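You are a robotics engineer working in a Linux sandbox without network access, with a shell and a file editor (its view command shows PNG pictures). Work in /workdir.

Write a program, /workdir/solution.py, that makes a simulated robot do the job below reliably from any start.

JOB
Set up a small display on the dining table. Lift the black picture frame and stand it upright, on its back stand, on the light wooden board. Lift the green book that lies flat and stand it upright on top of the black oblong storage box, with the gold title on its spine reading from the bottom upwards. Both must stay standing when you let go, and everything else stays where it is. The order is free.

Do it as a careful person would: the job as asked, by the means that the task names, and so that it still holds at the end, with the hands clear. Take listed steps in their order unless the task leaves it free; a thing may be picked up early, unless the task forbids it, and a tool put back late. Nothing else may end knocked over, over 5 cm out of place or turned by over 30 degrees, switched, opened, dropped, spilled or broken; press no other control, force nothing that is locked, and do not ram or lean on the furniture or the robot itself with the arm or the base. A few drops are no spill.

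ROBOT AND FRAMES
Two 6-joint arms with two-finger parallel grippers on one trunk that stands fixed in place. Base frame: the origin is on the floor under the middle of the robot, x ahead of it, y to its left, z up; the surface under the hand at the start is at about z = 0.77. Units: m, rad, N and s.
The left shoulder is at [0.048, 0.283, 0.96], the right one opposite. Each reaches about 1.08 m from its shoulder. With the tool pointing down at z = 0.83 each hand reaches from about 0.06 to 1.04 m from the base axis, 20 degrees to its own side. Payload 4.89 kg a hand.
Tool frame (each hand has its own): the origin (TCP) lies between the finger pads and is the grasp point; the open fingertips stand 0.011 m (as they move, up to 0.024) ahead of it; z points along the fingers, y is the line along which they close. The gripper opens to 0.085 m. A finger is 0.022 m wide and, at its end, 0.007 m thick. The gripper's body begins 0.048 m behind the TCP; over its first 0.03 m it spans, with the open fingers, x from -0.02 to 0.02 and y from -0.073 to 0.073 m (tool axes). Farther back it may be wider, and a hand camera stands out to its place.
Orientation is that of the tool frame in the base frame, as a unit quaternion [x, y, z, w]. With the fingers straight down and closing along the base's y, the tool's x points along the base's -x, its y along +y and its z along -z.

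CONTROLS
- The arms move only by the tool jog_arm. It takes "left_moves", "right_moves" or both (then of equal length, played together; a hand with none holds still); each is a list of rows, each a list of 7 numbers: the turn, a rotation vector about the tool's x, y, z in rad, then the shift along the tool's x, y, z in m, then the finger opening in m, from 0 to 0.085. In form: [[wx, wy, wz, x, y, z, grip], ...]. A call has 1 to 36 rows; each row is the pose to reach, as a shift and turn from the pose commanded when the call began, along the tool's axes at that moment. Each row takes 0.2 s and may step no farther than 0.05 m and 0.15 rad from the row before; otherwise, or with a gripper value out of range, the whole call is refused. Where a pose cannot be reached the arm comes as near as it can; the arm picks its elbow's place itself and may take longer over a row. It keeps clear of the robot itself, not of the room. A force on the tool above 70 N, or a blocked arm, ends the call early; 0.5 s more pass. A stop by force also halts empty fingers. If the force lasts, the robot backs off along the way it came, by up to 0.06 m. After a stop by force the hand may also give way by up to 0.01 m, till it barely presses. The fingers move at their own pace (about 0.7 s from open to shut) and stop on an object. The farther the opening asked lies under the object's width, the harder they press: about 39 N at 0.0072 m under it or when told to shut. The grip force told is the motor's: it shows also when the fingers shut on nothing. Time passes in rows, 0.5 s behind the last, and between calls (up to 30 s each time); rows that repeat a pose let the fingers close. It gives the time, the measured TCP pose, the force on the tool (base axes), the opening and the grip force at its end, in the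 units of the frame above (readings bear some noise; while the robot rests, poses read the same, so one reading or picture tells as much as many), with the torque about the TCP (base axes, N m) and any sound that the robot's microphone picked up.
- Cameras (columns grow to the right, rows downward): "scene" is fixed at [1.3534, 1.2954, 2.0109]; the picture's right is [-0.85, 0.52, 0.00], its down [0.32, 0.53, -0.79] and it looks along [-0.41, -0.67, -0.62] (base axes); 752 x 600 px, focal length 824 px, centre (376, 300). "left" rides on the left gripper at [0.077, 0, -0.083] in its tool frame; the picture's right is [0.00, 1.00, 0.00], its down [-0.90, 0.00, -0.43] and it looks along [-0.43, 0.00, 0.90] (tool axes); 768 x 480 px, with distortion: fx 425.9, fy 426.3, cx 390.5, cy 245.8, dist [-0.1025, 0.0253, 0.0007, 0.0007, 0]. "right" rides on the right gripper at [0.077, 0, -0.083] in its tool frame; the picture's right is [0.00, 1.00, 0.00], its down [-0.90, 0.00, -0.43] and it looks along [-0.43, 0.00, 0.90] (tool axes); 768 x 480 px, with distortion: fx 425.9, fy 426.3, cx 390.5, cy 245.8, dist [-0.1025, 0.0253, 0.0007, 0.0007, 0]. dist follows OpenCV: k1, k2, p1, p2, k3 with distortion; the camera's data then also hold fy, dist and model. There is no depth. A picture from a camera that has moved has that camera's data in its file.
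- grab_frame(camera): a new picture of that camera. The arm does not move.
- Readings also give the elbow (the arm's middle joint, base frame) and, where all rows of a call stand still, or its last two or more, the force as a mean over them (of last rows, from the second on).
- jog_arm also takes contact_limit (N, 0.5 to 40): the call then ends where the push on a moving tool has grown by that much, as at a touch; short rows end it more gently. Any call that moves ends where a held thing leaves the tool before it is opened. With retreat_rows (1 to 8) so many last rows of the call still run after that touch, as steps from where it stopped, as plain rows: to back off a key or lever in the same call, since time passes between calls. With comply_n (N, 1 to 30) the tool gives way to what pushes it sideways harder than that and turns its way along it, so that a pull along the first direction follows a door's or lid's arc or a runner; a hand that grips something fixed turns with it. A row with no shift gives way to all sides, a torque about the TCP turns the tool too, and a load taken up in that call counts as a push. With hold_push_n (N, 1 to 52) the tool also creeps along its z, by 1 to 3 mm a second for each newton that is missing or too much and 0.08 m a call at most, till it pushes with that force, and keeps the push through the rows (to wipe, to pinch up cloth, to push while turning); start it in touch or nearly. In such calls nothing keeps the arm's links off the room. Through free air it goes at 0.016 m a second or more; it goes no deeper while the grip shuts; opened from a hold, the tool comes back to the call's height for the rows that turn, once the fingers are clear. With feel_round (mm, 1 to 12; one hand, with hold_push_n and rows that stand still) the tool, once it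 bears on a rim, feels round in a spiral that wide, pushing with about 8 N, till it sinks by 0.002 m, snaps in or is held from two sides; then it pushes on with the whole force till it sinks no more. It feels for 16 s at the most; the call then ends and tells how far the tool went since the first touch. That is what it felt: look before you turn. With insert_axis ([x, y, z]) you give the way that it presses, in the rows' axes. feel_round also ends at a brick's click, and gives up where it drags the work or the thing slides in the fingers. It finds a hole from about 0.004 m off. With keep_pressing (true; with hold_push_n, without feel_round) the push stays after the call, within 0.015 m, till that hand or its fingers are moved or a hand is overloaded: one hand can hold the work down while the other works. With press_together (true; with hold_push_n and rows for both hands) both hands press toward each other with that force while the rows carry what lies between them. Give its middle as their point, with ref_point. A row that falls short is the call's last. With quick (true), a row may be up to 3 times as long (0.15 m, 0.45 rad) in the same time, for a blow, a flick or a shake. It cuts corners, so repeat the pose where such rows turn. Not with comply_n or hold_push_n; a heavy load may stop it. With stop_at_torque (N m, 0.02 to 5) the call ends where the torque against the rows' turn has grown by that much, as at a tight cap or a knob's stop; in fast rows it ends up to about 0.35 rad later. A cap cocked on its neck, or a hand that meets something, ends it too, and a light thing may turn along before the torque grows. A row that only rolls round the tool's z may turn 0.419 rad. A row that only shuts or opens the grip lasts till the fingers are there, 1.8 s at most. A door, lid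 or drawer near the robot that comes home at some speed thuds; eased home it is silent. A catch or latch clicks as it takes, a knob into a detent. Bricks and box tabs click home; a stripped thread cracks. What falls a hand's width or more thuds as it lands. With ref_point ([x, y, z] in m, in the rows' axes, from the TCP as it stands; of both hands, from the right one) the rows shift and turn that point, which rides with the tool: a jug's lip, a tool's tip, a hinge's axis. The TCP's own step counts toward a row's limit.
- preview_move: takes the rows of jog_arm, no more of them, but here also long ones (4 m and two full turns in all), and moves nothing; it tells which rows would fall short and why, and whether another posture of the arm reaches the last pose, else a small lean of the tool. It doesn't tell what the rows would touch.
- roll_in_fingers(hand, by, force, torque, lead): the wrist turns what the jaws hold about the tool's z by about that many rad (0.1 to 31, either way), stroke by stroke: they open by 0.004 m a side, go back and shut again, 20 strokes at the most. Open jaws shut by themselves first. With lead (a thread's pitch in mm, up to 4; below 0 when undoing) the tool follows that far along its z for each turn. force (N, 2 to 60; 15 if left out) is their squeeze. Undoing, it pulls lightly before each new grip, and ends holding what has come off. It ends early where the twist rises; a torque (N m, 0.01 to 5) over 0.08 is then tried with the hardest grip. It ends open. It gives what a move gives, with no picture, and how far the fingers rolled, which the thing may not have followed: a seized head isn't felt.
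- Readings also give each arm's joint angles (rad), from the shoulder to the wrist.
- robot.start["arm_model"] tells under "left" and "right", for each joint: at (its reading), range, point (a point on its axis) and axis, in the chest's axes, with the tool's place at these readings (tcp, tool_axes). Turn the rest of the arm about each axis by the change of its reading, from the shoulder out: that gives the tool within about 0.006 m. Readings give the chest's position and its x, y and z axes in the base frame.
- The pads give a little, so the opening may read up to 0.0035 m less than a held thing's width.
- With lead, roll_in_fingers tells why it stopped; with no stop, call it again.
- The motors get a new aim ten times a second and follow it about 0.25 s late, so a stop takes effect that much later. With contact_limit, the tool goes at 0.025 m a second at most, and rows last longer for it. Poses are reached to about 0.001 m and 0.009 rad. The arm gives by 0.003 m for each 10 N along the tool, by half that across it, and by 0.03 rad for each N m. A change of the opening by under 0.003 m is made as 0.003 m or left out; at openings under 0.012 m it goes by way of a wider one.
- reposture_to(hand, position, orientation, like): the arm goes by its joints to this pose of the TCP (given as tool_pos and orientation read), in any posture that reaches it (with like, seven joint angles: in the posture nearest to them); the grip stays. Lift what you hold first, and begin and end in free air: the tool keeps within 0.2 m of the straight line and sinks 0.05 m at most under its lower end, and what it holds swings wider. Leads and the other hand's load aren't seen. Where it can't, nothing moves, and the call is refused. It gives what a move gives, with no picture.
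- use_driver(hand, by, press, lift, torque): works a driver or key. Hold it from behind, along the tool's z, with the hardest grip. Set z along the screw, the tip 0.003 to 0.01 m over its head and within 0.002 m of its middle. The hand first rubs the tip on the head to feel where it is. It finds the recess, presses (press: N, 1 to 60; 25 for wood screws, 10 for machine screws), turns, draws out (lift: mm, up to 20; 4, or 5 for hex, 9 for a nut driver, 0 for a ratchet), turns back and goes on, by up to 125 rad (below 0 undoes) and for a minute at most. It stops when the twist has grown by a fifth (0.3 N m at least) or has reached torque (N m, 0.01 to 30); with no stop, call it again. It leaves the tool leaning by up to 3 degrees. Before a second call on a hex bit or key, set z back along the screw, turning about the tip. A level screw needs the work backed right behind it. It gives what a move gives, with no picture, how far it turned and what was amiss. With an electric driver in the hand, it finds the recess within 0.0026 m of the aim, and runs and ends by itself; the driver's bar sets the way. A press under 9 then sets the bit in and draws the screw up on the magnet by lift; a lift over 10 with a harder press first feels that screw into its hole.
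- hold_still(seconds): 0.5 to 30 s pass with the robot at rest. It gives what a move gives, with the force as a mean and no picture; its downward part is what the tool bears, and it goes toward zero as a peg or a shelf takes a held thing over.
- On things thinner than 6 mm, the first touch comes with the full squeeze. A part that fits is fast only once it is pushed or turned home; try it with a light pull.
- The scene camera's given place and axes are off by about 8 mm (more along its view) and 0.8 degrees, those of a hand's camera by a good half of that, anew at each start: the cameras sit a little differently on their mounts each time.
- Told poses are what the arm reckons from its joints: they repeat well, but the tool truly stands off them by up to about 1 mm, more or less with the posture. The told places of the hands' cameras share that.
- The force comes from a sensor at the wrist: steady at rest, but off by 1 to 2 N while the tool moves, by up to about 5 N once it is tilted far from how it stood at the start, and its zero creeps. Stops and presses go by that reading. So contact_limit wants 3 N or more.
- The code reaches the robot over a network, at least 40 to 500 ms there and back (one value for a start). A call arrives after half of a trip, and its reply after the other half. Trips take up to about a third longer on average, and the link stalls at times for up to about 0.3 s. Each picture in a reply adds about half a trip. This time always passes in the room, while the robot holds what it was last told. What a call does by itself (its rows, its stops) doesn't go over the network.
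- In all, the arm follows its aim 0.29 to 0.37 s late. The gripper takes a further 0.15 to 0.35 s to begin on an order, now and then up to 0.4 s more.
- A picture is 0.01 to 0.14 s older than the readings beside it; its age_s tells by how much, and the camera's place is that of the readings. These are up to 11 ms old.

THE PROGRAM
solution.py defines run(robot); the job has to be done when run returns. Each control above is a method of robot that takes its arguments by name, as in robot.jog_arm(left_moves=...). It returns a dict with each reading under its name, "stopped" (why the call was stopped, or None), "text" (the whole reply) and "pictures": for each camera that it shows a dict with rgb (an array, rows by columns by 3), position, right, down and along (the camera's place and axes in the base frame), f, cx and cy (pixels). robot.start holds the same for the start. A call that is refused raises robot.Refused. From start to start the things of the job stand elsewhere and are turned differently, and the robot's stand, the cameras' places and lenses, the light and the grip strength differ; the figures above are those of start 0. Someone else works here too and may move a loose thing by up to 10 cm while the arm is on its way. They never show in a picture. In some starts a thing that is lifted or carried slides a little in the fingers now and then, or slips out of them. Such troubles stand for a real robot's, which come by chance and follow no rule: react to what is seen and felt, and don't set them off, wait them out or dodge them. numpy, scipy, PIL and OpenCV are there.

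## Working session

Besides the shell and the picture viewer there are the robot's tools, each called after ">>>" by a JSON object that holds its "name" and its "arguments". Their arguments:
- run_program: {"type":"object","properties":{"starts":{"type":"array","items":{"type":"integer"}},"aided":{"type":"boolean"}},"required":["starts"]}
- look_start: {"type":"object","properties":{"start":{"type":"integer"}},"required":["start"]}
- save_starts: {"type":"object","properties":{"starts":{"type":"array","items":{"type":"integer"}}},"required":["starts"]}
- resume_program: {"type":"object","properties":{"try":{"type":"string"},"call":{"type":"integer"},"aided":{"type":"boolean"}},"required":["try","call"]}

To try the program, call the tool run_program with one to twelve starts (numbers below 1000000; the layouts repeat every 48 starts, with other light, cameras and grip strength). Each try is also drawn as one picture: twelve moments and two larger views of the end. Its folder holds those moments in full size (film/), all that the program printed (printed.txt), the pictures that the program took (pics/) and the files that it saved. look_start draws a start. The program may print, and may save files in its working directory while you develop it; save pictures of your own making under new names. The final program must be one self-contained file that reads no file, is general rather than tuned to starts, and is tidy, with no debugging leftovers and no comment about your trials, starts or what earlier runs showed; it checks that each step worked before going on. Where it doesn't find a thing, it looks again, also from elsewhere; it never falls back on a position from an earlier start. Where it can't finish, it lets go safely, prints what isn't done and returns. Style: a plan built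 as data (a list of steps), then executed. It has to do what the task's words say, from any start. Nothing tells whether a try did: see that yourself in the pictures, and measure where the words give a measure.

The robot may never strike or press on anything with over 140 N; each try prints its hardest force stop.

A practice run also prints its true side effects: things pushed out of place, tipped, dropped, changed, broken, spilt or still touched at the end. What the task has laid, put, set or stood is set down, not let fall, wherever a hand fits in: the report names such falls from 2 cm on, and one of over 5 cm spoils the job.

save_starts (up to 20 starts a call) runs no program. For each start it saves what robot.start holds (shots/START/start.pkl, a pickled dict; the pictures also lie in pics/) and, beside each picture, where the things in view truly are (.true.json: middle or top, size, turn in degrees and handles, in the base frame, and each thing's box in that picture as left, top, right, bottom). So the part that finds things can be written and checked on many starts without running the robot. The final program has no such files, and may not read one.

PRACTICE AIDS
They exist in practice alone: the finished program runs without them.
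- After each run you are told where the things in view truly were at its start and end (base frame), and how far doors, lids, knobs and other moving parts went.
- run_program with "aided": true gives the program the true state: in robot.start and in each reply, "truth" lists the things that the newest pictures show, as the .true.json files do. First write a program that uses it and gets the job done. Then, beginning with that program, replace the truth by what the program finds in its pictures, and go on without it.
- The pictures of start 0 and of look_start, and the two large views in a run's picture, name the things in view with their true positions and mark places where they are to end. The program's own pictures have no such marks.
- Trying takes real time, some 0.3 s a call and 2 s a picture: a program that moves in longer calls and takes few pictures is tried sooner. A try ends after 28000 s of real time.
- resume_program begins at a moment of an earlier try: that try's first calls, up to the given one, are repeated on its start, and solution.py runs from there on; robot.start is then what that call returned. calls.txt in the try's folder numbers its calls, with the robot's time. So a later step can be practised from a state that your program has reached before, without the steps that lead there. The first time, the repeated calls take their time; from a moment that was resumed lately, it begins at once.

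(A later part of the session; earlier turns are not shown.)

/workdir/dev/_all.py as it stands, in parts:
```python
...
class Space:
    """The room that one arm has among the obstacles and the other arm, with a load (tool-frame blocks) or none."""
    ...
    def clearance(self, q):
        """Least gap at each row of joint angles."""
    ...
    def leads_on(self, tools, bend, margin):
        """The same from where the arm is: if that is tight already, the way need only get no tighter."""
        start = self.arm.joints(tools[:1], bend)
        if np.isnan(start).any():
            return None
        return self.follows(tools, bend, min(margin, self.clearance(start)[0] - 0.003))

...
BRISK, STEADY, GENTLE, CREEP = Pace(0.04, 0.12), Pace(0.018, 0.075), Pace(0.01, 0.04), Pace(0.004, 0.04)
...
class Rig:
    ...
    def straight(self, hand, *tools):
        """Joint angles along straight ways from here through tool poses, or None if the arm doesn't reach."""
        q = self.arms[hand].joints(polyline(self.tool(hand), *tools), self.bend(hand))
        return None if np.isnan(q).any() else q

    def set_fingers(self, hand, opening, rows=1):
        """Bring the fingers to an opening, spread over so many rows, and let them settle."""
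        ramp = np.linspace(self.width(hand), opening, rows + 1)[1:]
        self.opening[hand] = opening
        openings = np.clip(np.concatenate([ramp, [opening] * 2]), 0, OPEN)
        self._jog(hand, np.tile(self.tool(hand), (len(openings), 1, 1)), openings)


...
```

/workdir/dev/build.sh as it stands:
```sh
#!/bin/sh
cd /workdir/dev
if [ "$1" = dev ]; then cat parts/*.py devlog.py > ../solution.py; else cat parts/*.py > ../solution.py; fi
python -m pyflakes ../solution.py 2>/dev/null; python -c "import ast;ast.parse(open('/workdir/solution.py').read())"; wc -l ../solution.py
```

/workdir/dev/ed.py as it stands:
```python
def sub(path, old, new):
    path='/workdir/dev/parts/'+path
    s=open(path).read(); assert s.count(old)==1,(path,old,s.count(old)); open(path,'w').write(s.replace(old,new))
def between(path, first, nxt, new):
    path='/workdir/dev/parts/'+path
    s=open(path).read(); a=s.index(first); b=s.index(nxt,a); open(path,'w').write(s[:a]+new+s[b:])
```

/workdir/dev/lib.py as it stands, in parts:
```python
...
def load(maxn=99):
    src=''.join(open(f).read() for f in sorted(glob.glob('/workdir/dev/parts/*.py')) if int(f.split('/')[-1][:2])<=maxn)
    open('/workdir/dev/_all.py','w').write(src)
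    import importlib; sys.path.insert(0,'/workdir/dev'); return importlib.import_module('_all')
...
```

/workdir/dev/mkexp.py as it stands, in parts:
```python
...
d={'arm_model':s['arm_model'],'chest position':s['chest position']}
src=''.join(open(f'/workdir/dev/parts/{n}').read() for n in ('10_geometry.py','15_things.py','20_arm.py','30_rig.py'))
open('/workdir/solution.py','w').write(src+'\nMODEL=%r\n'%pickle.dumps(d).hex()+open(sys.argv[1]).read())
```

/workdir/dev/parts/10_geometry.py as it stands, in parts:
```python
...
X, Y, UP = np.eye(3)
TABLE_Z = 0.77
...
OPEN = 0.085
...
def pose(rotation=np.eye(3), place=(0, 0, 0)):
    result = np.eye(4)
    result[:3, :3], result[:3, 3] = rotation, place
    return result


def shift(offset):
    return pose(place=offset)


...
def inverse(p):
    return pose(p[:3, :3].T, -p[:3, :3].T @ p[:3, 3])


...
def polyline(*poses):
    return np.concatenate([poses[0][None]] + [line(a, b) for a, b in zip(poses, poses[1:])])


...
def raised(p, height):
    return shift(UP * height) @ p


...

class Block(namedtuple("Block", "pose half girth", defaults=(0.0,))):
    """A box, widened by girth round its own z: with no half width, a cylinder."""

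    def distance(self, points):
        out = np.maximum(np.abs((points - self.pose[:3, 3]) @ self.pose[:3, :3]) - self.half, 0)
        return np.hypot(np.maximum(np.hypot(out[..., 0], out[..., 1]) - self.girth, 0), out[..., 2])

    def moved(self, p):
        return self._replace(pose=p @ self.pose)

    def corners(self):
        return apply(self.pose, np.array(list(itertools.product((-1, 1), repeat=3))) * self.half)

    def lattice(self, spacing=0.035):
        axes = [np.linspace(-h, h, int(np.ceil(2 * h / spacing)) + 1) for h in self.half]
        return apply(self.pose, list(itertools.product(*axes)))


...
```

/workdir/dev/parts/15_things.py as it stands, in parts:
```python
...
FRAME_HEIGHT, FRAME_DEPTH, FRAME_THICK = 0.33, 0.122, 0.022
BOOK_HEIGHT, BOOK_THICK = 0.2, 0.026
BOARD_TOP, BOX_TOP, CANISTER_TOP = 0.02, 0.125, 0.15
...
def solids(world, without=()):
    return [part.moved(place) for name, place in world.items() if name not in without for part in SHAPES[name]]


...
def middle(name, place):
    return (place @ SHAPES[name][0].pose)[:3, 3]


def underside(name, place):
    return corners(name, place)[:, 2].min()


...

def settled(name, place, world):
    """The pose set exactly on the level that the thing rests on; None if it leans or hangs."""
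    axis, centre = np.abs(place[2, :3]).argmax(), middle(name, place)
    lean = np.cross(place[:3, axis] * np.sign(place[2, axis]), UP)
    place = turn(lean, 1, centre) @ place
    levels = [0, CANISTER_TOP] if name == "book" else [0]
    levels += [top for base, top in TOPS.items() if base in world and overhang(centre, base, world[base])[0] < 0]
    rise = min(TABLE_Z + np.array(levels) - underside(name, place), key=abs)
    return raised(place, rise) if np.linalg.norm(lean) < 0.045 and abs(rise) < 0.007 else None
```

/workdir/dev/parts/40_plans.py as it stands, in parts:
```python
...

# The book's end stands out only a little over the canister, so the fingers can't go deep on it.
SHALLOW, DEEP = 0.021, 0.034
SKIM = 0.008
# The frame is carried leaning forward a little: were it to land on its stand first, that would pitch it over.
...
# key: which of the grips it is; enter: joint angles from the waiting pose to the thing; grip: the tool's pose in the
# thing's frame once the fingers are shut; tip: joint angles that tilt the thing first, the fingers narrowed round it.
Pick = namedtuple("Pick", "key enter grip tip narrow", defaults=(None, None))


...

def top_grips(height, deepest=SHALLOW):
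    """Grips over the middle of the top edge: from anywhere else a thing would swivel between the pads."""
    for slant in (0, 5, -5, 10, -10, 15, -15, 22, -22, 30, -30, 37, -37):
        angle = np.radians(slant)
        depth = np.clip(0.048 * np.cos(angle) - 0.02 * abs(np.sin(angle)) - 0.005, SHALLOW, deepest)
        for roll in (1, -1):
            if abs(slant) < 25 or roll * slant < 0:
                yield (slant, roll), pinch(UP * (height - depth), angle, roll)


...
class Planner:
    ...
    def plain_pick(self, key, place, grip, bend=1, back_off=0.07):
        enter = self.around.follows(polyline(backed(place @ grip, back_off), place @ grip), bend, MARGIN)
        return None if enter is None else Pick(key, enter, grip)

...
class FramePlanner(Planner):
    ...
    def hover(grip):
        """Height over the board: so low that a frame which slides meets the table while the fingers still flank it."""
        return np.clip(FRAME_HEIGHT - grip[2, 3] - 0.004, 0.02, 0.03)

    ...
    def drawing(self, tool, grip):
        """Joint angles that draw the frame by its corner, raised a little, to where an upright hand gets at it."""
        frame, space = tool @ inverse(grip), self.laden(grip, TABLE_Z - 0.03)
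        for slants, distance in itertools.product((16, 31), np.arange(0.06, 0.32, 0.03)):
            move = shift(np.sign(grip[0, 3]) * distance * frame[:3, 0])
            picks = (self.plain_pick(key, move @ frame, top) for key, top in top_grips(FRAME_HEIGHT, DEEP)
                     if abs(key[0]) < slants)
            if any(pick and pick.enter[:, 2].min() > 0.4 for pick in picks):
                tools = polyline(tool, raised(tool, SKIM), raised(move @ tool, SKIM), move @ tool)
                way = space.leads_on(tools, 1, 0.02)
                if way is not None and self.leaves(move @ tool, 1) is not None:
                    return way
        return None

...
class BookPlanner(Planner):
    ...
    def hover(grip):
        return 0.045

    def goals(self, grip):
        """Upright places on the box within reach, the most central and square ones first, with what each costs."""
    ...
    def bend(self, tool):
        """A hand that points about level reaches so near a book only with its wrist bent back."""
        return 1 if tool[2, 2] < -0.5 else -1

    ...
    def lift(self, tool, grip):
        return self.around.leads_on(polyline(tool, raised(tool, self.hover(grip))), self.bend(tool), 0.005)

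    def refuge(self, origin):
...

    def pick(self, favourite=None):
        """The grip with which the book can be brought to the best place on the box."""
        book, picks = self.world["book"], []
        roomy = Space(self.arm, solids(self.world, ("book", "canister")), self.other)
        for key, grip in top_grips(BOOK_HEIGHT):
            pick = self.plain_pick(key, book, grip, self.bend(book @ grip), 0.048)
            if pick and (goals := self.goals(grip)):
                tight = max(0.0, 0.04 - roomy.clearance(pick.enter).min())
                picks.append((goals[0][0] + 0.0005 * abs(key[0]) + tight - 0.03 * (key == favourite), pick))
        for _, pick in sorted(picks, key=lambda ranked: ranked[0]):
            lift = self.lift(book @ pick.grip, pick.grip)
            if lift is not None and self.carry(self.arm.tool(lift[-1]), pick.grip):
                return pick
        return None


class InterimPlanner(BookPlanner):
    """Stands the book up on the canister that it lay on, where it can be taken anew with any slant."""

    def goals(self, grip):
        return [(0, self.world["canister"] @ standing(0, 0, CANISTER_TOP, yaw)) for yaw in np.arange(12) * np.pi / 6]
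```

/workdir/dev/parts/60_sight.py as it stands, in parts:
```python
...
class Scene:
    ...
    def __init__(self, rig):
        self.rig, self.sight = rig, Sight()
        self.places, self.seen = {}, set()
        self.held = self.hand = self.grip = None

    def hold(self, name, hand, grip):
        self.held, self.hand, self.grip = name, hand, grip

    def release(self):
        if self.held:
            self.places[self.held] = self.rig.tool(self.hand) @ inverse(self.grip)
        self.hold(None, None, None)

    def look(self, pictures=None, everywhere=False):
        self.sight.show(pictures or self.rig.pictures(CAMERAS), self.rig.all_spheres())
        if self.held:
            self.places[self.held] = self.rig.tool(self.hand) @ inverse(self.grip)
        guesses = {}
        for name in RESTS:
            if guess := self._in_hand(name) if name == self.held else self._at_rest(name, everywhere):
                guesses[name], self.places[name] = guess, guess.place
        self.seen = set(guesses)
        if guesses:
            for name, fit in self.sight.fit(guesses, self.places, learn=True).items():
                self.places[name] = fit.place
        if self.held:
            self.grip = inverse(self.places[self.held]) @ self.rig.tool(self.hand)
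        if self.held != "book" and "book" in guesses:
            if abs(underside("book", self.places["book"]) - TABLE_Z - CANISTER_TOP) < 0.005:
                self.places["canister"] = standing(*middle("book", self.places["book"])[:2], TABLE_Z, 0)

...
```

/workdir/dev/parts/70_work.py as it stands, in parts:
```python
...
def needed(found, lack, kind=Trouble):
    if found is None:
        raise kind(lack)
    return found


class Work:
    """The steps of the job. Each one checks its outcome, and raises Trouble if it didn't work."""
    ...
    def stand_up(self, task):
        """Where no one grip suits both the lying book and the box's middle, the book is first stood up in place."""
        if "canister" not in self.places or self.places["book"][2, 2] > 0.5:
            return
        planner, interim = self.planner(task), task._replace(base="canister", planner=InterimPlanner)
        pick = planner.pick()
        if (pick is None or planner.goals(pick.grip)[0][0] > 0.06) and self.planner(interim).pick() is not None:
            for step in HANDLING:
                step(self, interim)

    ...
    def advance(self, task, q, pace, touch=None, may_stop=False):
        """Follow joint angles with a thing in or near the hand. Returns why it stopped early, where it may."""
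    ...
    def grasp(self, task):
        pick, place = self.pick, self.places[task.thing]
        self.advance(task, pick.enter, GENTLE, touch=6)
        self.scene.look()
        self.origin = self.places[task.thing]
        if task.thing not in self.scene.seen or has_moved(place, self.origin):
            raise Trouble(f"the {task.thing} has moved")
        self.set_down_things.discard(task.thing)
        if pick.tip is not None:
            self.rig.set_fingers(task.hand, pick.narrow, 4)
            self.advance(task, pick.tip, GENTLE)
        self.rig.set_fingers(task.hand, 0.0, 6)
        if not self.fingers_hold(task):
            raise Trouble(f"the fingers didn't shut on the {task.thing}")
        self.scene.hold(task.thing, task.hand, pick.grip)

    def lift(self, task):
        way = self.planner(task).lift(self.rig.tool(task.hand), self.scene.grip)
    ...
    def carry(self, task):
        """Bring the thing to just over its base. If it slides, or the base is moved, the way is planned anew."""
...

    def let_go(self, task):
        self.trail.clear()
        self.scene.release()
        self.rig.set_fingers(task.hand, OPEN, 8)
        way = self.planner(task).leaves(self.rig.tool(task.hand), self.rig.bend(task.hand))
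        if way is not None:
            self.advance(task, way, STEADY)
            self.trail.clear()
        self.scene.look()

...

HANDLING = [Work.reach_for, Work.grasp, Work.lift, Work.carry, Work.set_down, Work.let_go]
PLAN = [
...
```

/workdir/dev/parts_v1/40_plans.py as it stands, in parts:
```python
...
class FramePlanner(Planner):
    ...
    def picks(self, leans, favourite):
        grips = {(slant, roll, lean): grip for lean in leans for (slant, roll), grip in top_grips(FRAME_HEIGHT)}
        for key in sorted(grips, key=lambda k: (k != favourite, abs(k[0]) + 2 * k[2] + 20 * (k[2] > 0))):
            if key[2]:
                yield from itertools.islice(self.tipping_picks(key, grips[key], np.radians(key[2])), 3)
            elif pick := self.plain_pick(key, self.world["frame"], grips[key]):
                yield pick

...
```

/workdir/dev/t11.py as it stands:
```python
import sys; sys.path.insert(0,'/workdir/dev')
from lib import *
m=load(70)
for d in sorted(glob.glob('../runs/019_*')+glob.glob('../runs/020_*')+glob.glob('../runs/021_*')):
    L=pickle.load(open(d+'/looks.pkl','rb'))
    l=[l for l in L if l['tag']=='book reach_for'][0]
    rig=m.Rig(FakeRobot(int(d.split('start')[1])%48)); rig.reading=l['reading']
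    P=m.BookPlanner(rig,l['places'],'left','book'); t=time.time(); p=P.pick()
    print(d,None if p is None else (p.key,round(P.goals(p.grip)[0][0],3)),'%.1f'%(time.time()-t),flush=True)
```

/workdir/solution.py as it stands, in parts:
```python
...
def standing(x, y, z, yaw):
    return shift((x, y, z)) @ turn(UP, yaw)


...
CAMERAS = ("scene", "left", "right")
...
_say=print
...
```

View /workdir/dev/v.png

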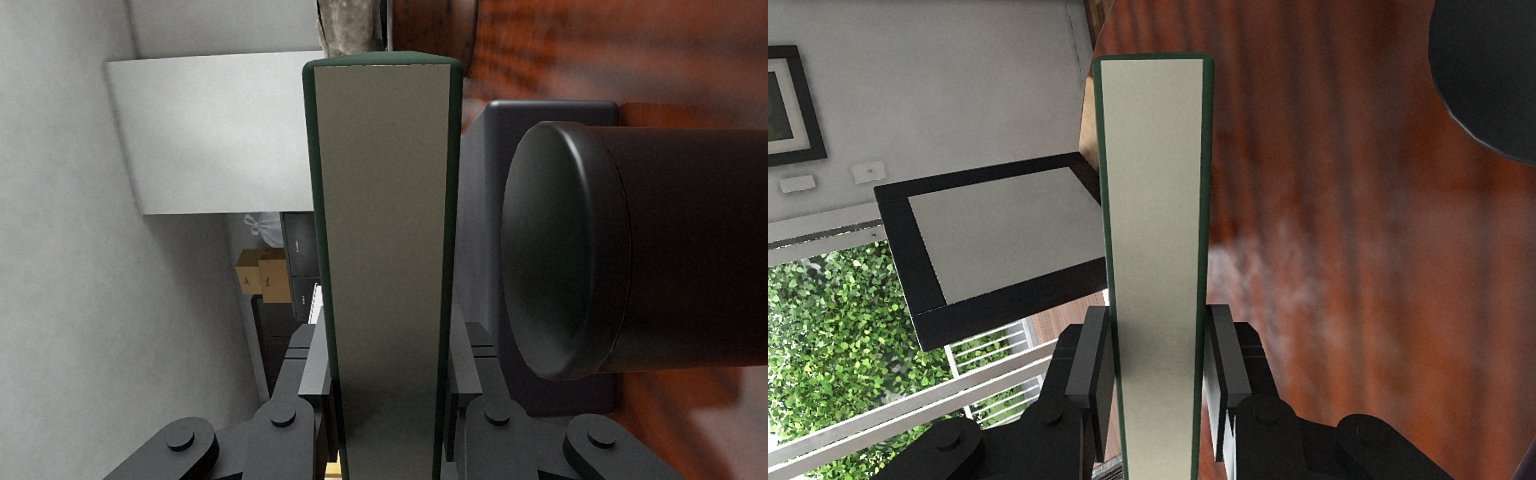

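```bash
cd /workdir/dev; cp -r parts parts_v2; python - <<'EOF'
from ed import *
between('10_geometry.py','    def distance(self, points):','    def moved','''    def distance(self, points):
        """From the surface to each point; below zero inside."""
        out = np.abs((points - self.pose[:3, 3]) @ self.pose[:3, :3]) - self.half
        return from_corner(from_corner(out[..., 0], out[..., 1]) - self.girth, out[..., 2])

''')
sub('10_geometry.py','''class Block(''','''def from_corner(a, b):
    """Signed distance from a square corner, given those from its two sides."""
    return np.hypot(np.maximum(a, 0), np.maximum(b, 0)) + np.minimum(np.maximum(a, b), 0)


class Block(''')

sub('40_plans.py','''# The book's end stands out only a little over the canister, so the fingers can't go deep on it.
SHALLOW, DEEP = 0.021, 0.034
''','''# How far in from a thing's edge it is gripped: deep where there is room, so that it can slide without falling.
SHALLOW, DEEP = 0.021, 0.034
''')
sub('40_plans.py','''# thing's frame once the fingers are shut; tip: joint angles that tilt the thing first, the fingers narrowed round it.
Pick = namedtuple("Pick", "key enter grip tip narrow", defaults=(None, None))
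''','''# thing's frame once the fingers are shut; tip: joint angles that tilt the thing first, the fingers narrowed round it;
# short: how far the thing has yet to be drawn into the hand for that grip.
Pick = namedtuple("Pick", "key enter grip tip narrow short", defaults=(None, None, 0.0))
''')
sub('40_plans.py','def top_grips(height, deepest=SHALLOW):','def top_grips(height, deepest=DEEP):')
sub('40_plans.py','top_grips(FRAME_HEIGHT, DEEP)\n','top_grips(FRAME_HEIGHT)\n')
sub('40_plans.py','''        return self.around.leads_on(polyline(tool, raised(tool, self.hover(grip))), self.bend(tool), 0.005)
''','''        """Joint angles straight up, till the book is higher than both what it rested on and the box."""
        rise = self.hover(grip) + max(0.0, TABLE_Z + BOX_TOP - underside("book", tool @ inverse(grip)))
        return self.around.leads_on(polyline(tool, raised(tool, rise)), self.bend(tool), 0.005)
''')
between('40_plans.py','''    def pick(self, favourite=None):
        """The grip with which the book''','class InterimPlanner','''    def shortfall(self, grip):
        """How far short of a grip the fingers have to stop, because the canister under the book is in their way."""
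        if not lies_on_canister(self.world):
            return 0.0
        book = self.world["book"]
        outreach = ((book @ grip)[:3, 3] - self.world["canister"][:3, 3]) @ book[:3, 2]
        return np.clip(BOOK_HEIGHT / 2 - SHALLOW - outreach, 0, DEEP - SHALLOW)

    def pick(self, favourite=None):
        """The grip with which the book can be brought to the best place on the box."""
        book, picks = self.world["book"], []
        roomy = Space(self.arm, solids(self.world, ("book", "canister")), self.other)
        for key, grip in top_grips(BOOK_HEIGHT):
            short = self.shortfall(grip)
            pick = self.plain_pick(key, book @ shift(UP * short), grip, self.bend(book @ grip), 0.048)
            if pick and (goals := self.goals(grip)):
                tight = max(0.0, 0.04 - roomy.clearance(pick.enter).min())
                cost = goals[0][0] + 0.0005 * abs(key[0]) + tight - 0.03 * (key == favourite)
                picks.append((cost, pick._replace(short=short)))
        for _, pick in sorted(picks, key=lambda ranked: ranked[0]):
            lift = self.lift(self.arm.tool(pick.enter[-1]), pick.grip)
            if lift is not None and self.carry(self.arm.tool(lift[-1]), pick.grip):
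                return pick
        return None


''')
sub('15_things.py','''def settled(''','''def lies_on_canister(world):
    book = world["book"]
    return "canister" in world and book[2, 2] < 0.5 and abs(underside("book", book) - TABLE_Z - CANISTER_TOP) < 0.01


def settled(''')

sub('60_sight.py','''        self.places, self.seen = {}, set()
''','''        self.places, self.seen, self.handled = {}, set(), set()
''')
sub('60_sight.py','''        self.held, self.hand, self.grip = name, hand, grip

''','''        self.held, self.hand, self.grip = name, hand, grip
        self.handled.add(name)

''')
sub('60_sight.py','''        self.hold(None, None, None)
''','''        self.held = self.hand = self.grip = None
''')
sub('60_sight.py','''        if self.held != "book" and "book" in guesses:
''','''        if "book" in self.seen - self.handled:
            # The canister is hidden by the book, which lies on it with its middle.
''')

sub('70_work.py','''        if "canister" not in self.places or self.places["book"][2, 2] > 0.5:
''','''        if not lies_on_canister(self.places):
''')
sub('70_work.py','''        self.scene.hold(task.thing, task.hand, pick.grip)

''','''        self.scene.hold(task.thing, task.hand, raised(pick.grip, pick.short))

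    def deepen(self, task):
        """Where the fingers had to stop short, the thing is drawn out by that much, laid down and taken anew."""
        if self.pick.short < 0.003:
            return
        rig, hand = self.rig, task.hand
        tool = rig.tool(hand)
        drawn = shift(self.pick.short * self.origin[:3, 2]) @ tool
        way = rig.straight(hand, raised(tool, SKIM), raised(drawn, SKIM), drawn)
        if way is not None:
            self.advance(task, way, CREEP)
            self.open_hand(task)
            back = needed(rig.straight(hand, tool), f"no way back onto the {task.thing}")
            self.pick = self.pick._replace(enter=back, short=0.0)
            self.grasp(task)

''')
sub('70_work.py','''    def let_go(self, task):
        self.trail.clear()
        self.scene.release()
        self.rig.set_fingers(task.hand, OPEN, 8)
''','''    def open_hand(self, task):
        self.trail.clear()
        self.scene.release()
        self.rig.set_fingers(task.hand, OPEN, 8)

    def let_go(self, task):
        self.open_hand(task)
''')
sub('70_work.py','Work.grasp, Work.lift,','Work.grasp, Work.deepen, Work.lift,')
EOF
./build.sh dev; awk 'length>120{print FILENAME": "FNR": "length}' parts/*.py
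sed -i "s#for d in sorted(.*#for d in sorted(glob.glob('../runs/019_*')+glob.glob('../runs/020_*')+glob.glob('../runs/021_*')):#; s#(p.key,round(P.goals(p.grip)\[0\]\[0\],3))#(p.key,round(float(P.goals(p.grip)[0][0]),3),round(float(p.short),4))#" t11.py; export OMP_NUM_THREADS=1 OPENBLAS_NUM_THREADS=1; (timeout 500 python t11.py > o1.txt 2>&1 & timeout 500 python t2.py > o2.txt 2>&1; wait); cat o1.txt; cut -c1-150 o2.txt
```

```text
1675 ../solution.py
../runs/019_start144 ((10, 1), 0.0, 0.013) 2.3
../runs/019_start145 ((-15, 1), 0.0, 0.013) 1.7
../runs/019_start146 ((-5, 1), 0.0, 0.013) 1.3
../runs/019_start147 ((5, 1), 0.0, 0.013) 1.6
../runs/019_start148 ((-22, 1), 0.0, 0.011) 1.5
../runs/019_start149 ((0, 1), 0.0, 0.013) 1.9
../runs/019_start150 ((0, 1), 0.0, 0.013) 2.7
../runs/019_start151 ((10, 1), 0.0, 0.013) 1.8
../runs/019_start152 ((5, 1), 0.0, 0.013) 2.8
../runs/019_start153 ((0, -1), 0.0, 0.013) 2.5
../runs/019_start154 ((5, 1), 0.0, 0.013) 1.3
../runs/019_start155 ((0, 1), 0.0, 0.013) 1.2
../runs/020_start156 ((5, 1), 0.0, 0.013) 2.6
../runs/020_start157 ((0, 1), 0.0, 0.013) 3.1
../runs/020_start158 ((0, 1), 0.0, 0.013) 1.4
../runs/020_start159 ((-15, -1), 0.0, 0.013) 2.8
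../runs/020_start160 ((0, 1), 0.0, 0.013) 1.3
../runs/020_start161 ((10, 1), 0.0, 0.013) 2.4
../runs/020_start162 ((0, 1), 0.0, 0.013) 2.8
../runs/020_start163 ((0, 1), 0.0, 0.013) 2.1
../runs/020_start164 ((-15, 1), 0.001, 0.013) 3.2
../runs/020_start165 ((-10, 1), 0.024, 0.013) 2.6
../runs/020_start166 ((-10, 1), 0.066, 0.013) 3.2
../runs/020_start167 ((5, 1), 0.0, 0.013) 3.1
../runs/021_start168 ((5, 1), 0.0, 0.013) 1.4
../runs/021_start169 ((-5, 1), 0.0, 0.013) 3.1
../runs/021_start170 ((-37, 1), 0.0, 0.0003) 2.9
../runs/021_start171 ((10, 1), 0.0, 0.013) 2.7
../runs/021_start172 ((0, -1), 0.0, 0.013) 2.9
../runs/021_start173 ((5, 1), 0.0, 0.013) 1.6
../runs/021_start174 ((0, 1), 0.0, 0.013) 2.4
../runs/021_start175 ((0, 1), 0.0, 0.013) 1.6
../runs/021_start176 ((0, 1), 0.0, 0.013) 1.9
../runs/021_start177 ((0, 1), 0.0, 0.013) 3.2
../runs/021_start178 ((5, 1), 0.0, 0.013) 1.9
../runs/021_start179 ((0, 1), 0.0, 0.013) 4.0
0  (-22, 1, 0) tilt 0 drift 0.00 tilted up to 0.000 q3min 0.18 31 zmax 1.12 0.2s
1  (5, 1, 0) tilt 0 drift 0.02 tilted up to 0.000 q3min 0.31 33 zmax 1.12 0.1s
2  (0, 1, 10) tilt 5 drift 0.00 tilted up to 0.008 q3min 0.36 26 zmax 1.12 0.1s
3  (-10, 1, 0) tilt 0 drift 0.02 tilted up to 0.000 q3min 0.22 59 zmax 1.12 0.2s
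4 draw (45, np.float64(1.0)) 0.21 (-30, 1, 0) tilt 0 drift 0.02 tilted up to 0.000 q3min 0.45 49 zmax 1.12 0.7s
5  (0, 1, 0) tilt 0 drift 0.00 tilted up to 0.000 q3min 1.14 33 zmax 1.12 0.1s
6  (-10, 1, 10) tilt 5 drift 0.08 tilted up to 0.008 q3min 0.16 42 zmax 1.12 0.1s
7  (0, 1, 10) tilt 5 drift 0.04 tilted up to 0.008 q3min 0.30 34 zmax 1.12 0.1s
8  (0, 1, 18) tilt 5 drift 0.04 tilted up to 0.008 q3min 0.34 22 zmax 1.12 0.1s
9  (5, 1, 0) tilt 0 drift 0.02 tilted up to 0.000 q3min 0.19 30 zmax 1.12 0.1s
10 draw (45, np.float64(-1.0)) 0.30 (15, 1, 0) tilt 0 drift 0.02 tilted up to 0.000 q3min 0.40 37 zmax 1.12 0.4s
11  (30, -1, 18) tilt 8 drift 0.10 tilted up to 0.008 q3min 0.28 30 zmax 1.12 0.2s
12  (0, 1, 0) tilt 0 drift 0.00 tilted up to 0.000 q3min 0.70 51 zmax 1.12 0.2s
13  (5, 1, 0) tilt 0 drift 0.02 tilted up to 0.000 q3min 0.21 25 zmax 1.12 0.8s
14  (-30, 1, 0) tilt 0 drift 0.00 tilted up to 0.000 q3min 0.48 35 zmax 1.12 0.2s
15  (0, 1, 0) tilt 0 drift 0.00 tilted up to 0.000 q3min 1.29 21 zmax 1.12 0.1s
16 draw (35, np.float64(-1.0)) 0.18 (10, 1, 0) tilt 0 drift 0.00 tilted up to 0.000 q3min 0.36 30 zmax 1.12 0.4s
17  (-37, 1, 10) tilt 5 drift 0.02 tilted up to 0.008 q3min 0.34 44 zmax 1.12 0.2s
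18  (-37, 1, 0) tilt 0 drift 0.02 tilted up to 0.000 q3min 0.37 74 zmax 1.12 0.2s
19  (0, 1, 0) tilt 0 drift 0.00 tilted up to 0.000 q3min 0.34 30 zmax 1.12 0.1s
20  (0, 1, 0) tilt 0 drift 0.00 tilted up to 0.000 q3min 0.54 35 zmax 1.12 0.1s
21  (0, 1, 26) tilt 11 drift 0.16 tilted up to 0.008 q3min 0.32 26 zmax 1.12 0.5s
22  (15, 1, 0) tilt 0 drift 0.02 tilted up to 0.000 q3min 0.38 39 zmax 1.12 0.1s
23  (0, 1, 0) tilt 0 drift 0.00 tilted up to 0.000 q3min 1.20 35 zmax 1.12 0.1s
24  (-5, 1, 34) tilt 17 drift 0.16 tilted up to 0.008 q3min 0.15 31 zmax 1.12 0.2s
25  (0, 1, 0) tilt 0 drift 0.00 tilted up to 0.000 q3min 1.03 34 zmax 1.12 0.1s
26  (0, 1, 0) tilt 0 drift 0.00 tilted up to 0.000 q3min 1.03 32 zmax 1.12 0.2s
27  (15, 1, 0) tilt 0 drift 0.00 tilted up to 0.000 q3min 0.30 40 zmax 1.12 0.2s
28  (0, 1, 0) tilt 0 drift 0.00 tilted up to 0.000 q3min 0.95 31 zmax 1.12 0.1s
29  (0, 1, 0) tilt 0 drift 0.00 tilted up to 0.000 q3min 1.02 34 zmax 1.12 0.1s
30  (0, 1, 0) tilt 0 drift 0.00 tilted up to 0.000 q3min 1.06 30 zmax 1.12 0.1s
31  (-5, 1, 0) tilt 0 drift 0.00 tilted up to 0.000 q3min 0.44 35 zmax 1.12 0.1s
32  (0, 1, 0) tilt 0 drift 0.00 tilted up to 0.000 q3min 0.41 26 zmax 1.12 0.1s
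33  (0, 1, 0) tilt 0 drift 0.00 tilted up to 0.000 q3min 0.74 25 zmax 1.12 0.1s
34  (0, 1, 10) tilt 5 drift 0.06 tilted up to 0.008 q3min 0.37 21 zmax 1.12 0.1s
35  (0, 1, 34) tilt 14 drift 0.16 tilted up to 0.008 q3min 0.25 30 zmax 1.12 0.2s
```

```bash
cd /workdir; dev/build.sh dev; python - <<'EOF'
import pickle
s=pickle.load(open('/workdir/shots/16/start.pkl','rb'))
open('/workdir/solution.py','a').write('''
_AM=%r
PLAN=PLAN[1:]
_init=Work.__init__
def _i(self,robot):
    robot.start.setdefault('arm_model',_AM)
    robot.start['pictures']={c:robot.grab_frame(camera=c)['pictures'][c] for c in CAMERAS}
    _init(self,robot); self.places['canister']=standing(0.52,0.18,TABLE_Z,0); self.scene.handled.add('book')
    b=self.places['book']; _say('book',b[:3,3],b[:3,0],b[:3,2])
    self.title_read=True
Work.__init__=_i
''' % (s['arm_model'],))
EOF
python -c "import ast;ast.parse(open('/workdir/solution.py').read())"; tail -12 solution.py | cut -c1-200
```

```text
1675 ../solution.py
    finally: _pk.dump(_L,open('looks.pkl','wb'))

_AM={'left': {'at': [0.23911, 0.16214, 0.0, 1.47236, 1.63433, 1.57045, 0.23859], 'range': [[-2.96706, 2.96706], [-1.65806, 1.95477], [0.0, 0.0], [0.03491, 2.86234], [-1.15192, 4.76475], [-2.96706, 2.9
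PLAN=PLAN[1:]
_init=Work.__init__
def _i(self,robot):
    robot.start.setdefault('arm_model',_AM)
    robot.start['pictures']={c:robot.grab_frame(camera=c)['pictures'][c] for c in CAMERAS}
    _init(self,robot); self.places['canister']=standing(0.52,0.18,TABLE_Z,0); self.scene.handled.add('book')
    b=self.places['book']; _say('book',b[:3,3],b[:3,0],b[:3,2])
    self.title_read=True
Work.__init__=_i
```

>>> {"name": "resume_program", "arguments": {"try": "025_start84592", "call": 98, "aided": true}}

```text
start 84592: the program ran to its end; ended at 239 s after 55 calls; force stops 0; side effects: none; picture: runs/027_start84592/film.png
truly, at the start (base frame, m): standing picture middle [1.086, -0.209, 0.935], turned -6.0 degrees; board top [0.555, -0.363, 0.79], turned 51.0 degrees; book middle [0.52, 0.18, 0.933], turned -179.0 degrees; black storage box middle [0.799, 0.321, 0.832], turned 113.0 degrees; tea canister middle [0.52, 0.18, 0.837], turned 180.0 degrees; wooden board middle [0.555, -0.363, 0.78], turned 51.0 degrees
truly, at the end (base frame, m): standing picture middle [0.554, -0.364, 0.955], turned 52.0 degrees; board top [0.555, -0.363, 0.79], turned 51.0 degrees; book middle [0.799, 0.322, 0.995], turned 113.0 degrees; black storage box middle [0.8, 0.321, 0.832], turned 113.0 degrees
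book [0.644 0.147 0.77 ] [0.999 0.046 0.   ] [-0. -0.  1.]
book (0, 1) slid -1 t 224
Done: the book upright on the box.
```

```bash
cd /workdir; dev/build.sh dev
```

```text
1675 ../solution.py
```

>>> {"name": "run_program", "arguments": {"starts": [84592,52,2,22,150,153,169,174,170,148,159,44], "aided": true}}

```text
start 84592: the program ran to its end; ended at 204 s after 124 calls; force stops 0; side effects: none; picture: runs/028_start84592/film.png
truly, at the start (base frame, m): standing picture middle [1.086, -0.209, 0.935], turned -6.0 degrees; board top [0.555, -0.363, 0.79], turned 51.0 degrees; book middle [0.52, 0.18, 0.933], turned -179.0 degrees; black storage box middle [0.799, 0.321, 0.832], turned 113.0 degrees; tea canister middle [0.52, 0.18, 0.837], turned 180.0 degrees; wooden board middle [0.555, -0.363, 0.78], turned 51.0 degrees
truly, at the end (base frame, m): standing picture middle [0.554, -0.363, 0.955], turned 51.0 degrees; board top [0.555, -0.363, 0.79], turned 51.0 degrees; book middle [0.798, 0.323, 0.995], turned 113.0 degrees; black storage box middle [0.799, 0.321, 0.832], turned 113.0 degrees
MOVED frame draw_nearer frame [-179.   21.    0.]
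frame (10, 1, 0) slid 7 t 85
MOVED book deepen book [-13.   0.   0.]
book (0, 1) slid -3 t 190
Done: the frame upright on the board.
Done: the book upright on the box.

start 52: the program ran to its end; ended at 417 s after 291 calls; force stops 0; side effects: none; picture: runs/028_start52/film.png
truly, at the start (base frame, m): standing picture middle [0.999, -0.147, 0.935], turned 149.0 degrees; board top [0.524, -0.25, 0.79], turned -144.0 degrees; book middle [0.52, 0.13, 0.933], turned -179.0 degrees; black storage box middle [0.919, 0.251, 0.832], turned -138.0 degrees; tea canister middle [0.52, 0.13, 0.837], turned 180.0 degrees; wooden board middle [0.524, -0.25, 0.78], turned -144.0 degrees
truly, at the end (base frame, m): standing picture middle [0.526, -0.247, 0.955], turned 36.0 degrees; board top [0.524, -0.25, 0.79], turned -144.0 degrees; book middle [0.918, 0.251, 0.995], turned -139.0 degrees; black storage box middle [0.919, 0.251, 0.832], turned -138.0 degrees
MOVED frame draw_nearer frame [-183.  114.    0.]
frame: the frame has slid toward the fingertips
MOVED frame carry frame [ -4.  -5. -19.]
frame: the frame doesn't come to rest over the board
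MOVED frame carry frame [-11. -17.  -6.]
frame: the frame has slid toward the fingertips
frame (0, 1, 0) slid 3 t 292
MOVED book deepen book [-11.   0.   0.]
book (-22, 1) slid -2 t 400
Done: the frame upright on the board.
Done: the book upright on the box.

start 2: the program ran to its end; ended at 195 s after 112 calls; force stops 0; side effects: none; picture: runs/028_start2/film.png
truly, at the start (base frame, m): standing picture middle [0.903, -0.165, 0.935], turned -72.0 degrees; board top [0.618, -0.37, 0.79], turned -105.0 degrees; book middle [0.47, 0.13, 0.933], turned -179.0 degrees; black storage box middle [0.831, 0.177, 0.832], turned -169.0 degrees; tea canister middle [0.47, 0.13, 0.837], turned 180.0 degrees; wooden board middle [0.618, -0.37, 0.78], turned -105.0 degrees
truly, at the end (base frame, m): standing picture middle [0.621, -0.37, 0.955], turned -105.0 degrees; board top [0.618, -0.37, 0.79], turned -105.0 degrees; book middle [0.828, 0.176, 0.995], turned -169.0 degrees; black storage box middle [0.831, 0.177, 0.832], turned -169.0 degrees
frame (0, 1, 10) slid 2 t 65
MOVED book deepen book [-13.  -1.   0.]
book (-5, 1) slid -2 t 180
Done: the frame upright on the board.
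Done: the book upright on the box.

start 22: the program ran to its end; ended at 289 s after 175 calls; force stops 0; side effects: none; picture: runs/028_start22/film.png
truly, at the start (base frame, m): standing picture middle [0.913, -0.298, 0.935], turned 32.0 degrees; board top [0.501, -0.094, 0.79], turned -24.0 degrees; book middle [0.52, 0.18, 0.933], turned -179.0 degrees; black storage box middle [0.926, 0.195, 0.832], turned 42.0 degrees; tea canister middle [0.52, 0.18, 0.837], turned 180.0 degrees; wooden board middle [0.501, -0.094, 0.78], turned -24.0 degrees
truly, at the end (base frame, m): standing picture middle [0.503, -0.092, 0.955], turned -24.0 degrees; board top [0.501, -0.094, 0.79], turned -24.0 degrees; book middle [0.925, 0.193, 0.995], turned 102.0 degrees; black storage box middle [0.926, 0.195, 0.832], turned 42.0 degrees
frame: the frame has slid toward the fingertips
frame (10, 1, 0) slid 5 t 109
MOVED book stand_up book [-13.   0.   0.]
book (30, -1) slid 0 t 270
Done: the frame upright on the board.
Done: the book upright on the box.

start 150: the program ran to its end; ended at 338 s after 176 calls; force stops 0; side effects: none; picture: runs/028_start150/film.png
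truly, at the start (base frame, m): standing picture middle [0.819, -0.091, 0.935], turned 125.0 degrees; board top [0.416, -0.085, 0.79], turned 27.0 degrees; book middle [0.52, 0.18, 0.933], turned -179.0 degrees; black storage box middle [0.77, 0.316, 0.832], turned -57.0 degrees; tea canister middle [0.52, 0.18, 0.837], turned 180.0 degrees; wooden board middle [0.416, -0.085, 0.78], turned 27.0 degrees
truly, at the end (base frame, m): standing picture middle [0.417, -0.083, 0.955], turned 27.0 degrees; board top [0.416, -0.085, 0.79], turned 27.0 degrees; book middle [0.771, 0.317, 0.995], turned 123.0 degrees; black storage box middle [0.77, 0.316, 0.832], turned -57.0 degrees
frame: the frame has slid toward the fingertips
frame: the frame has slid toward the fingertips
frame (0, 1, 0) slid -1 t 190
MOVED book deepen book [-13.   0.   0.]
book (0, 1) slid -3 t 317
Done: the frame upright on the board.
Done: the book upright on the box.

start 153: the program ran to its end; ended at 290 s after 141 calls; force stops 0; side effects: none; picture: runs/028_start153/film.png
truly, at the start (base frame, m): standing picture middle [0.834, -0.224, 0.935], turned 55.0 degrees; board top [0.501, -0.222, 0.79], turned 3.0 degrees; book middle [0.47, 0.13, 0.933], turned -179.0 degrees; black storage box middle [0.746, 0.263, 0.832], turned -84.0 degrees; tea canister middle [0.47, 0.13, 0.837], turned 180.0 degrees; wooden board middle [0.501, -0.222, 0.78], turned 3.0 degrees
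truly, at the end (base frame, m): standing picture middle [0.501, -0.221, 0.955], turned 4.0 degrees; board top [0.501, -0.222, 0.79], turned 3.0 degrees; book middle [0.746, 0.262, 0.995], turned 5.0 degrees; black storage box middle [0.746, 0.263, 0.832], turned -84.0 degrees
frame: the frame has slid toward the fingertips
MOVED frame carry frame [ -4.   2. -15.]
frame (5, 1, 0) slid 9 t 116
MOVED book deepen book [-12.   0.   0.]
book (0, -1) slid -2 t 268
Done: the frame upright on the board.
Done: the book upright on the box.

start 169: the program ran to its end; ended at 243 s after 110 calls; force stops 0; side effects: none; picture: runs/028_start169/film.png
truly, at the start (base frame, m): standing picture middle [0.765, -0.471, 0.935], turned -161.0 degrees; board top [0.484, -0.173, 0.79], turned 44.0 degrees; book middle [0.47, 0.13, 0.933], turned -179.0 degrees; black storage box middle [0.851, 0.234, 0.832], turned 16.0 degrees; tea canister middle [0.47, 0.13, 0.837], turned 180.0 degrees; wooden board middle [0.484, -0.173, 0.78], turned 44.0 degrees
truly, at the end (base frame, m): standing picture middle [0.485, -0.177, 0.955], turned -135.0 degrees; board top [0.484, -0.173, 0.79], turned 44.0 degrees; book middle [0.851, 0.235, 0.995], turned -165.0 degrees; black storage box middle [0.851, 0.234, 0.832], turned 16.0 degrees
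frame (0, 1, 0) slid 2 t 76
MOVED book deepen book [-13.   0.   0.]
book (-5, 1) slid 1 t 223
Done: the frame upright on the board.
Done: the book upright on the box.

start 174: the program ran to its end; ended at 184 s after 109 calls; force stops 0; side effects: none; picture: runs/028_start174/film.png
truly, at the start (base frame, m): standing picture middle [0.767, -0.294, 0.935], turned -37.0 degrees; board top [0.402, -0.109, 0.79], turned -161.0 degrees; book middle [0.52, 0.23, 0.933], turned -179.0 degrees; black storage box middle [0.834, 0.402, 0.832], turned 177.0 degrees; tea canister middle [0.52, 0.23, 0.837], turned -180.0 degrees; wooden board middle [0.402, -0.109, 0.78], turned -161.0 degrees
truly, at the end (base frame, m): standing picture middle [0.404, -0.107, 0.955], turned 18.0 degrees; board top [0.402, -0.109, 0.79], turned -161.0 degrees; book middle [0.83, 0.403, 0.995], turned 88.0 degrees; black storage box middle [0.834, 0.402, 0.832], turned 177.0 degrees
frame (0, 1, 0) slid 3 t 56
book (0, 1) slid 8 t 170
Done: the frame upright on the board.
Done: the book upright on the box.

start 170: the program ran to its end; ended at 277 s after 123 calls; force stops 0; side effects: none; picture: runs/028_start170/film.png
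truly, at the start (base frame, m): standing picture middle [0.773, -0.429, 0.935], turned -151.0 degrees; board top [0.521, -0.086, 0.79], turned 76.0 degrees; book middle [0.57, 0.18, 0.933], turned -179.0 degrees; black storage box middle [0.966, 0.295, 0.832], turned -54.0 degrees; tea canister middle [0.57, 0.18, 0.837], turned 180.0 degrees; wooden board middle [0.521, -0.086, 0.78], turned 76.0 degrees
truly, at the end (base frame, m): standing picture middle [0.523, -0.087, 0.955], turned -105.0 degrees; board top [0.521, -0.086, 0.79], turned 76.0 degrees; book middle [0.966, 0.296, 0.995], turned -144.0 degrees; black storage box middle [0.966, 0.295, 0.832], turned -54.0 degrees
frame (0, 1, 0) slid 0 t 73
book (-37, 1) slid -2 t 253
Done: the frame upright on the board.
Done: the book upright on the box.

start 148: the program ran to its end; ended at 217 s after 128 calls; force stops 0; side effects: none; picture: runs/028_start148/film.png
truly, at the start (base frame, m): standing picture middle [0.999, -0.147, 0.935], turned 149.0 degrees; board top [0.524, -0.25, 0.79], turned -144.0 degrees; book middle [0.52, 0.13, 0.933], turned -179.0 degrees; black storage box middle [0.919, 0.251, 0.832], turned -138.0 degrees; tea canister middle [0.52, 0.13, 0.837], turned 180.0 degrees; wooden board middle [0.524, -0.25, 0.78], turned -144.0 degrees
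truly, at the end (base frame, m): standing picture middle [0.524, -0.25, 0.955], turned 36.0 degrees; board top [0.524, -0.25, 0.79], turned -144.0 degrees; book middle [0.918, 0.251, 0.995], turned -138.0 degrees; black storage box middle [0.919, 0.251, 0.832], turned -138.0 degrees
MOVED frame draw_nearer frame [-184.  109.    0.]
frame (-30, 1, 0) slid 0 t 92
MOVED book deepen book [-11.   0.   0.]
book (-22, 1) slid -2 t 200
Done: the frame upright on the board.
Done: the book upright on the box.

start 159: the program ran to its end; ended at 294 s after 109 calls; force stops 0; side effects: none; picture: runs/028_start159/film.png
truly, at the start (base frame, m): standing picture middle [0.684, -0.196, 0.935], turned -93.0 degrees; board top [0.481, -0.275, 0.79], turned 90.0 degrees; book middle [0.52, 0.13, 0.933], turned -179.0 degrees; black storage box middle [0.892, 0.175, 0.832], turned 89.0 degrees; tea canister middle [0.52, 0.13, 0.837], turned 180.0 degrees; wooden board middle [0.481, -0.275, 0.78], turned 90.0 degrees
truly, at the end (base frame, m): standing picture middle [0.482, -0.276, 0.955], turned -90.0 degrees; board top [0.481, -0.275, 0.79], turned 90.0 degrees; book middle [0.892, 0.174, 0.995], turned -76.0 degrees; black storage box middle [0.892, 0.175, 0.832], turned 89.0 degrees
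frame (0, 1, 0) slid -1 t 70
MOVED book deepen book [-13.   0.   0.]
book (-15, -1) slid -0 t 265
Done: the frame upright on the board.
Done: the book upright on the box.

start 44: the program ran to its end; ended at 223 s after 113 calls; force stops 0; side effects: none; picture: runs/028_start44/film.png
truly, at the start (base frame, m): standing picture middle [1.041, -0.15, 0.935], turned -47.0 degrees; board top [0.588, -0.242, 0.79], turned -146.0 degrees; book middle [0.57, 0.18, 0.933], turned -179.0 degrees; black storage box middle [0.967, 0.204, 0.832], turned -170.0 degrees; wooden board middle [0.588, -0.242, 0.78], turned -146.0 degrees; tea canister middle [0.57, 0.18, 0.837], turned 180.0 degrees
truly, at the end (base frame, m): standing picture middle [0.587, -0.243, 0.955], turned -147.0 degrees; board top [0.588, -0.242, 0.79], turned -146.0 degrees; book middle [0.968, 0.205, 0.995], turned -140.0 degrees; black storage box middle [0.967, 0.204, 0.832], turned -170.0 degrees
frame (30, -1, 18) slid 2 t 79
book (-37, 1) slid 1 t 202
Done: the frame upright on the board.
Done: the book upright on the box.
```

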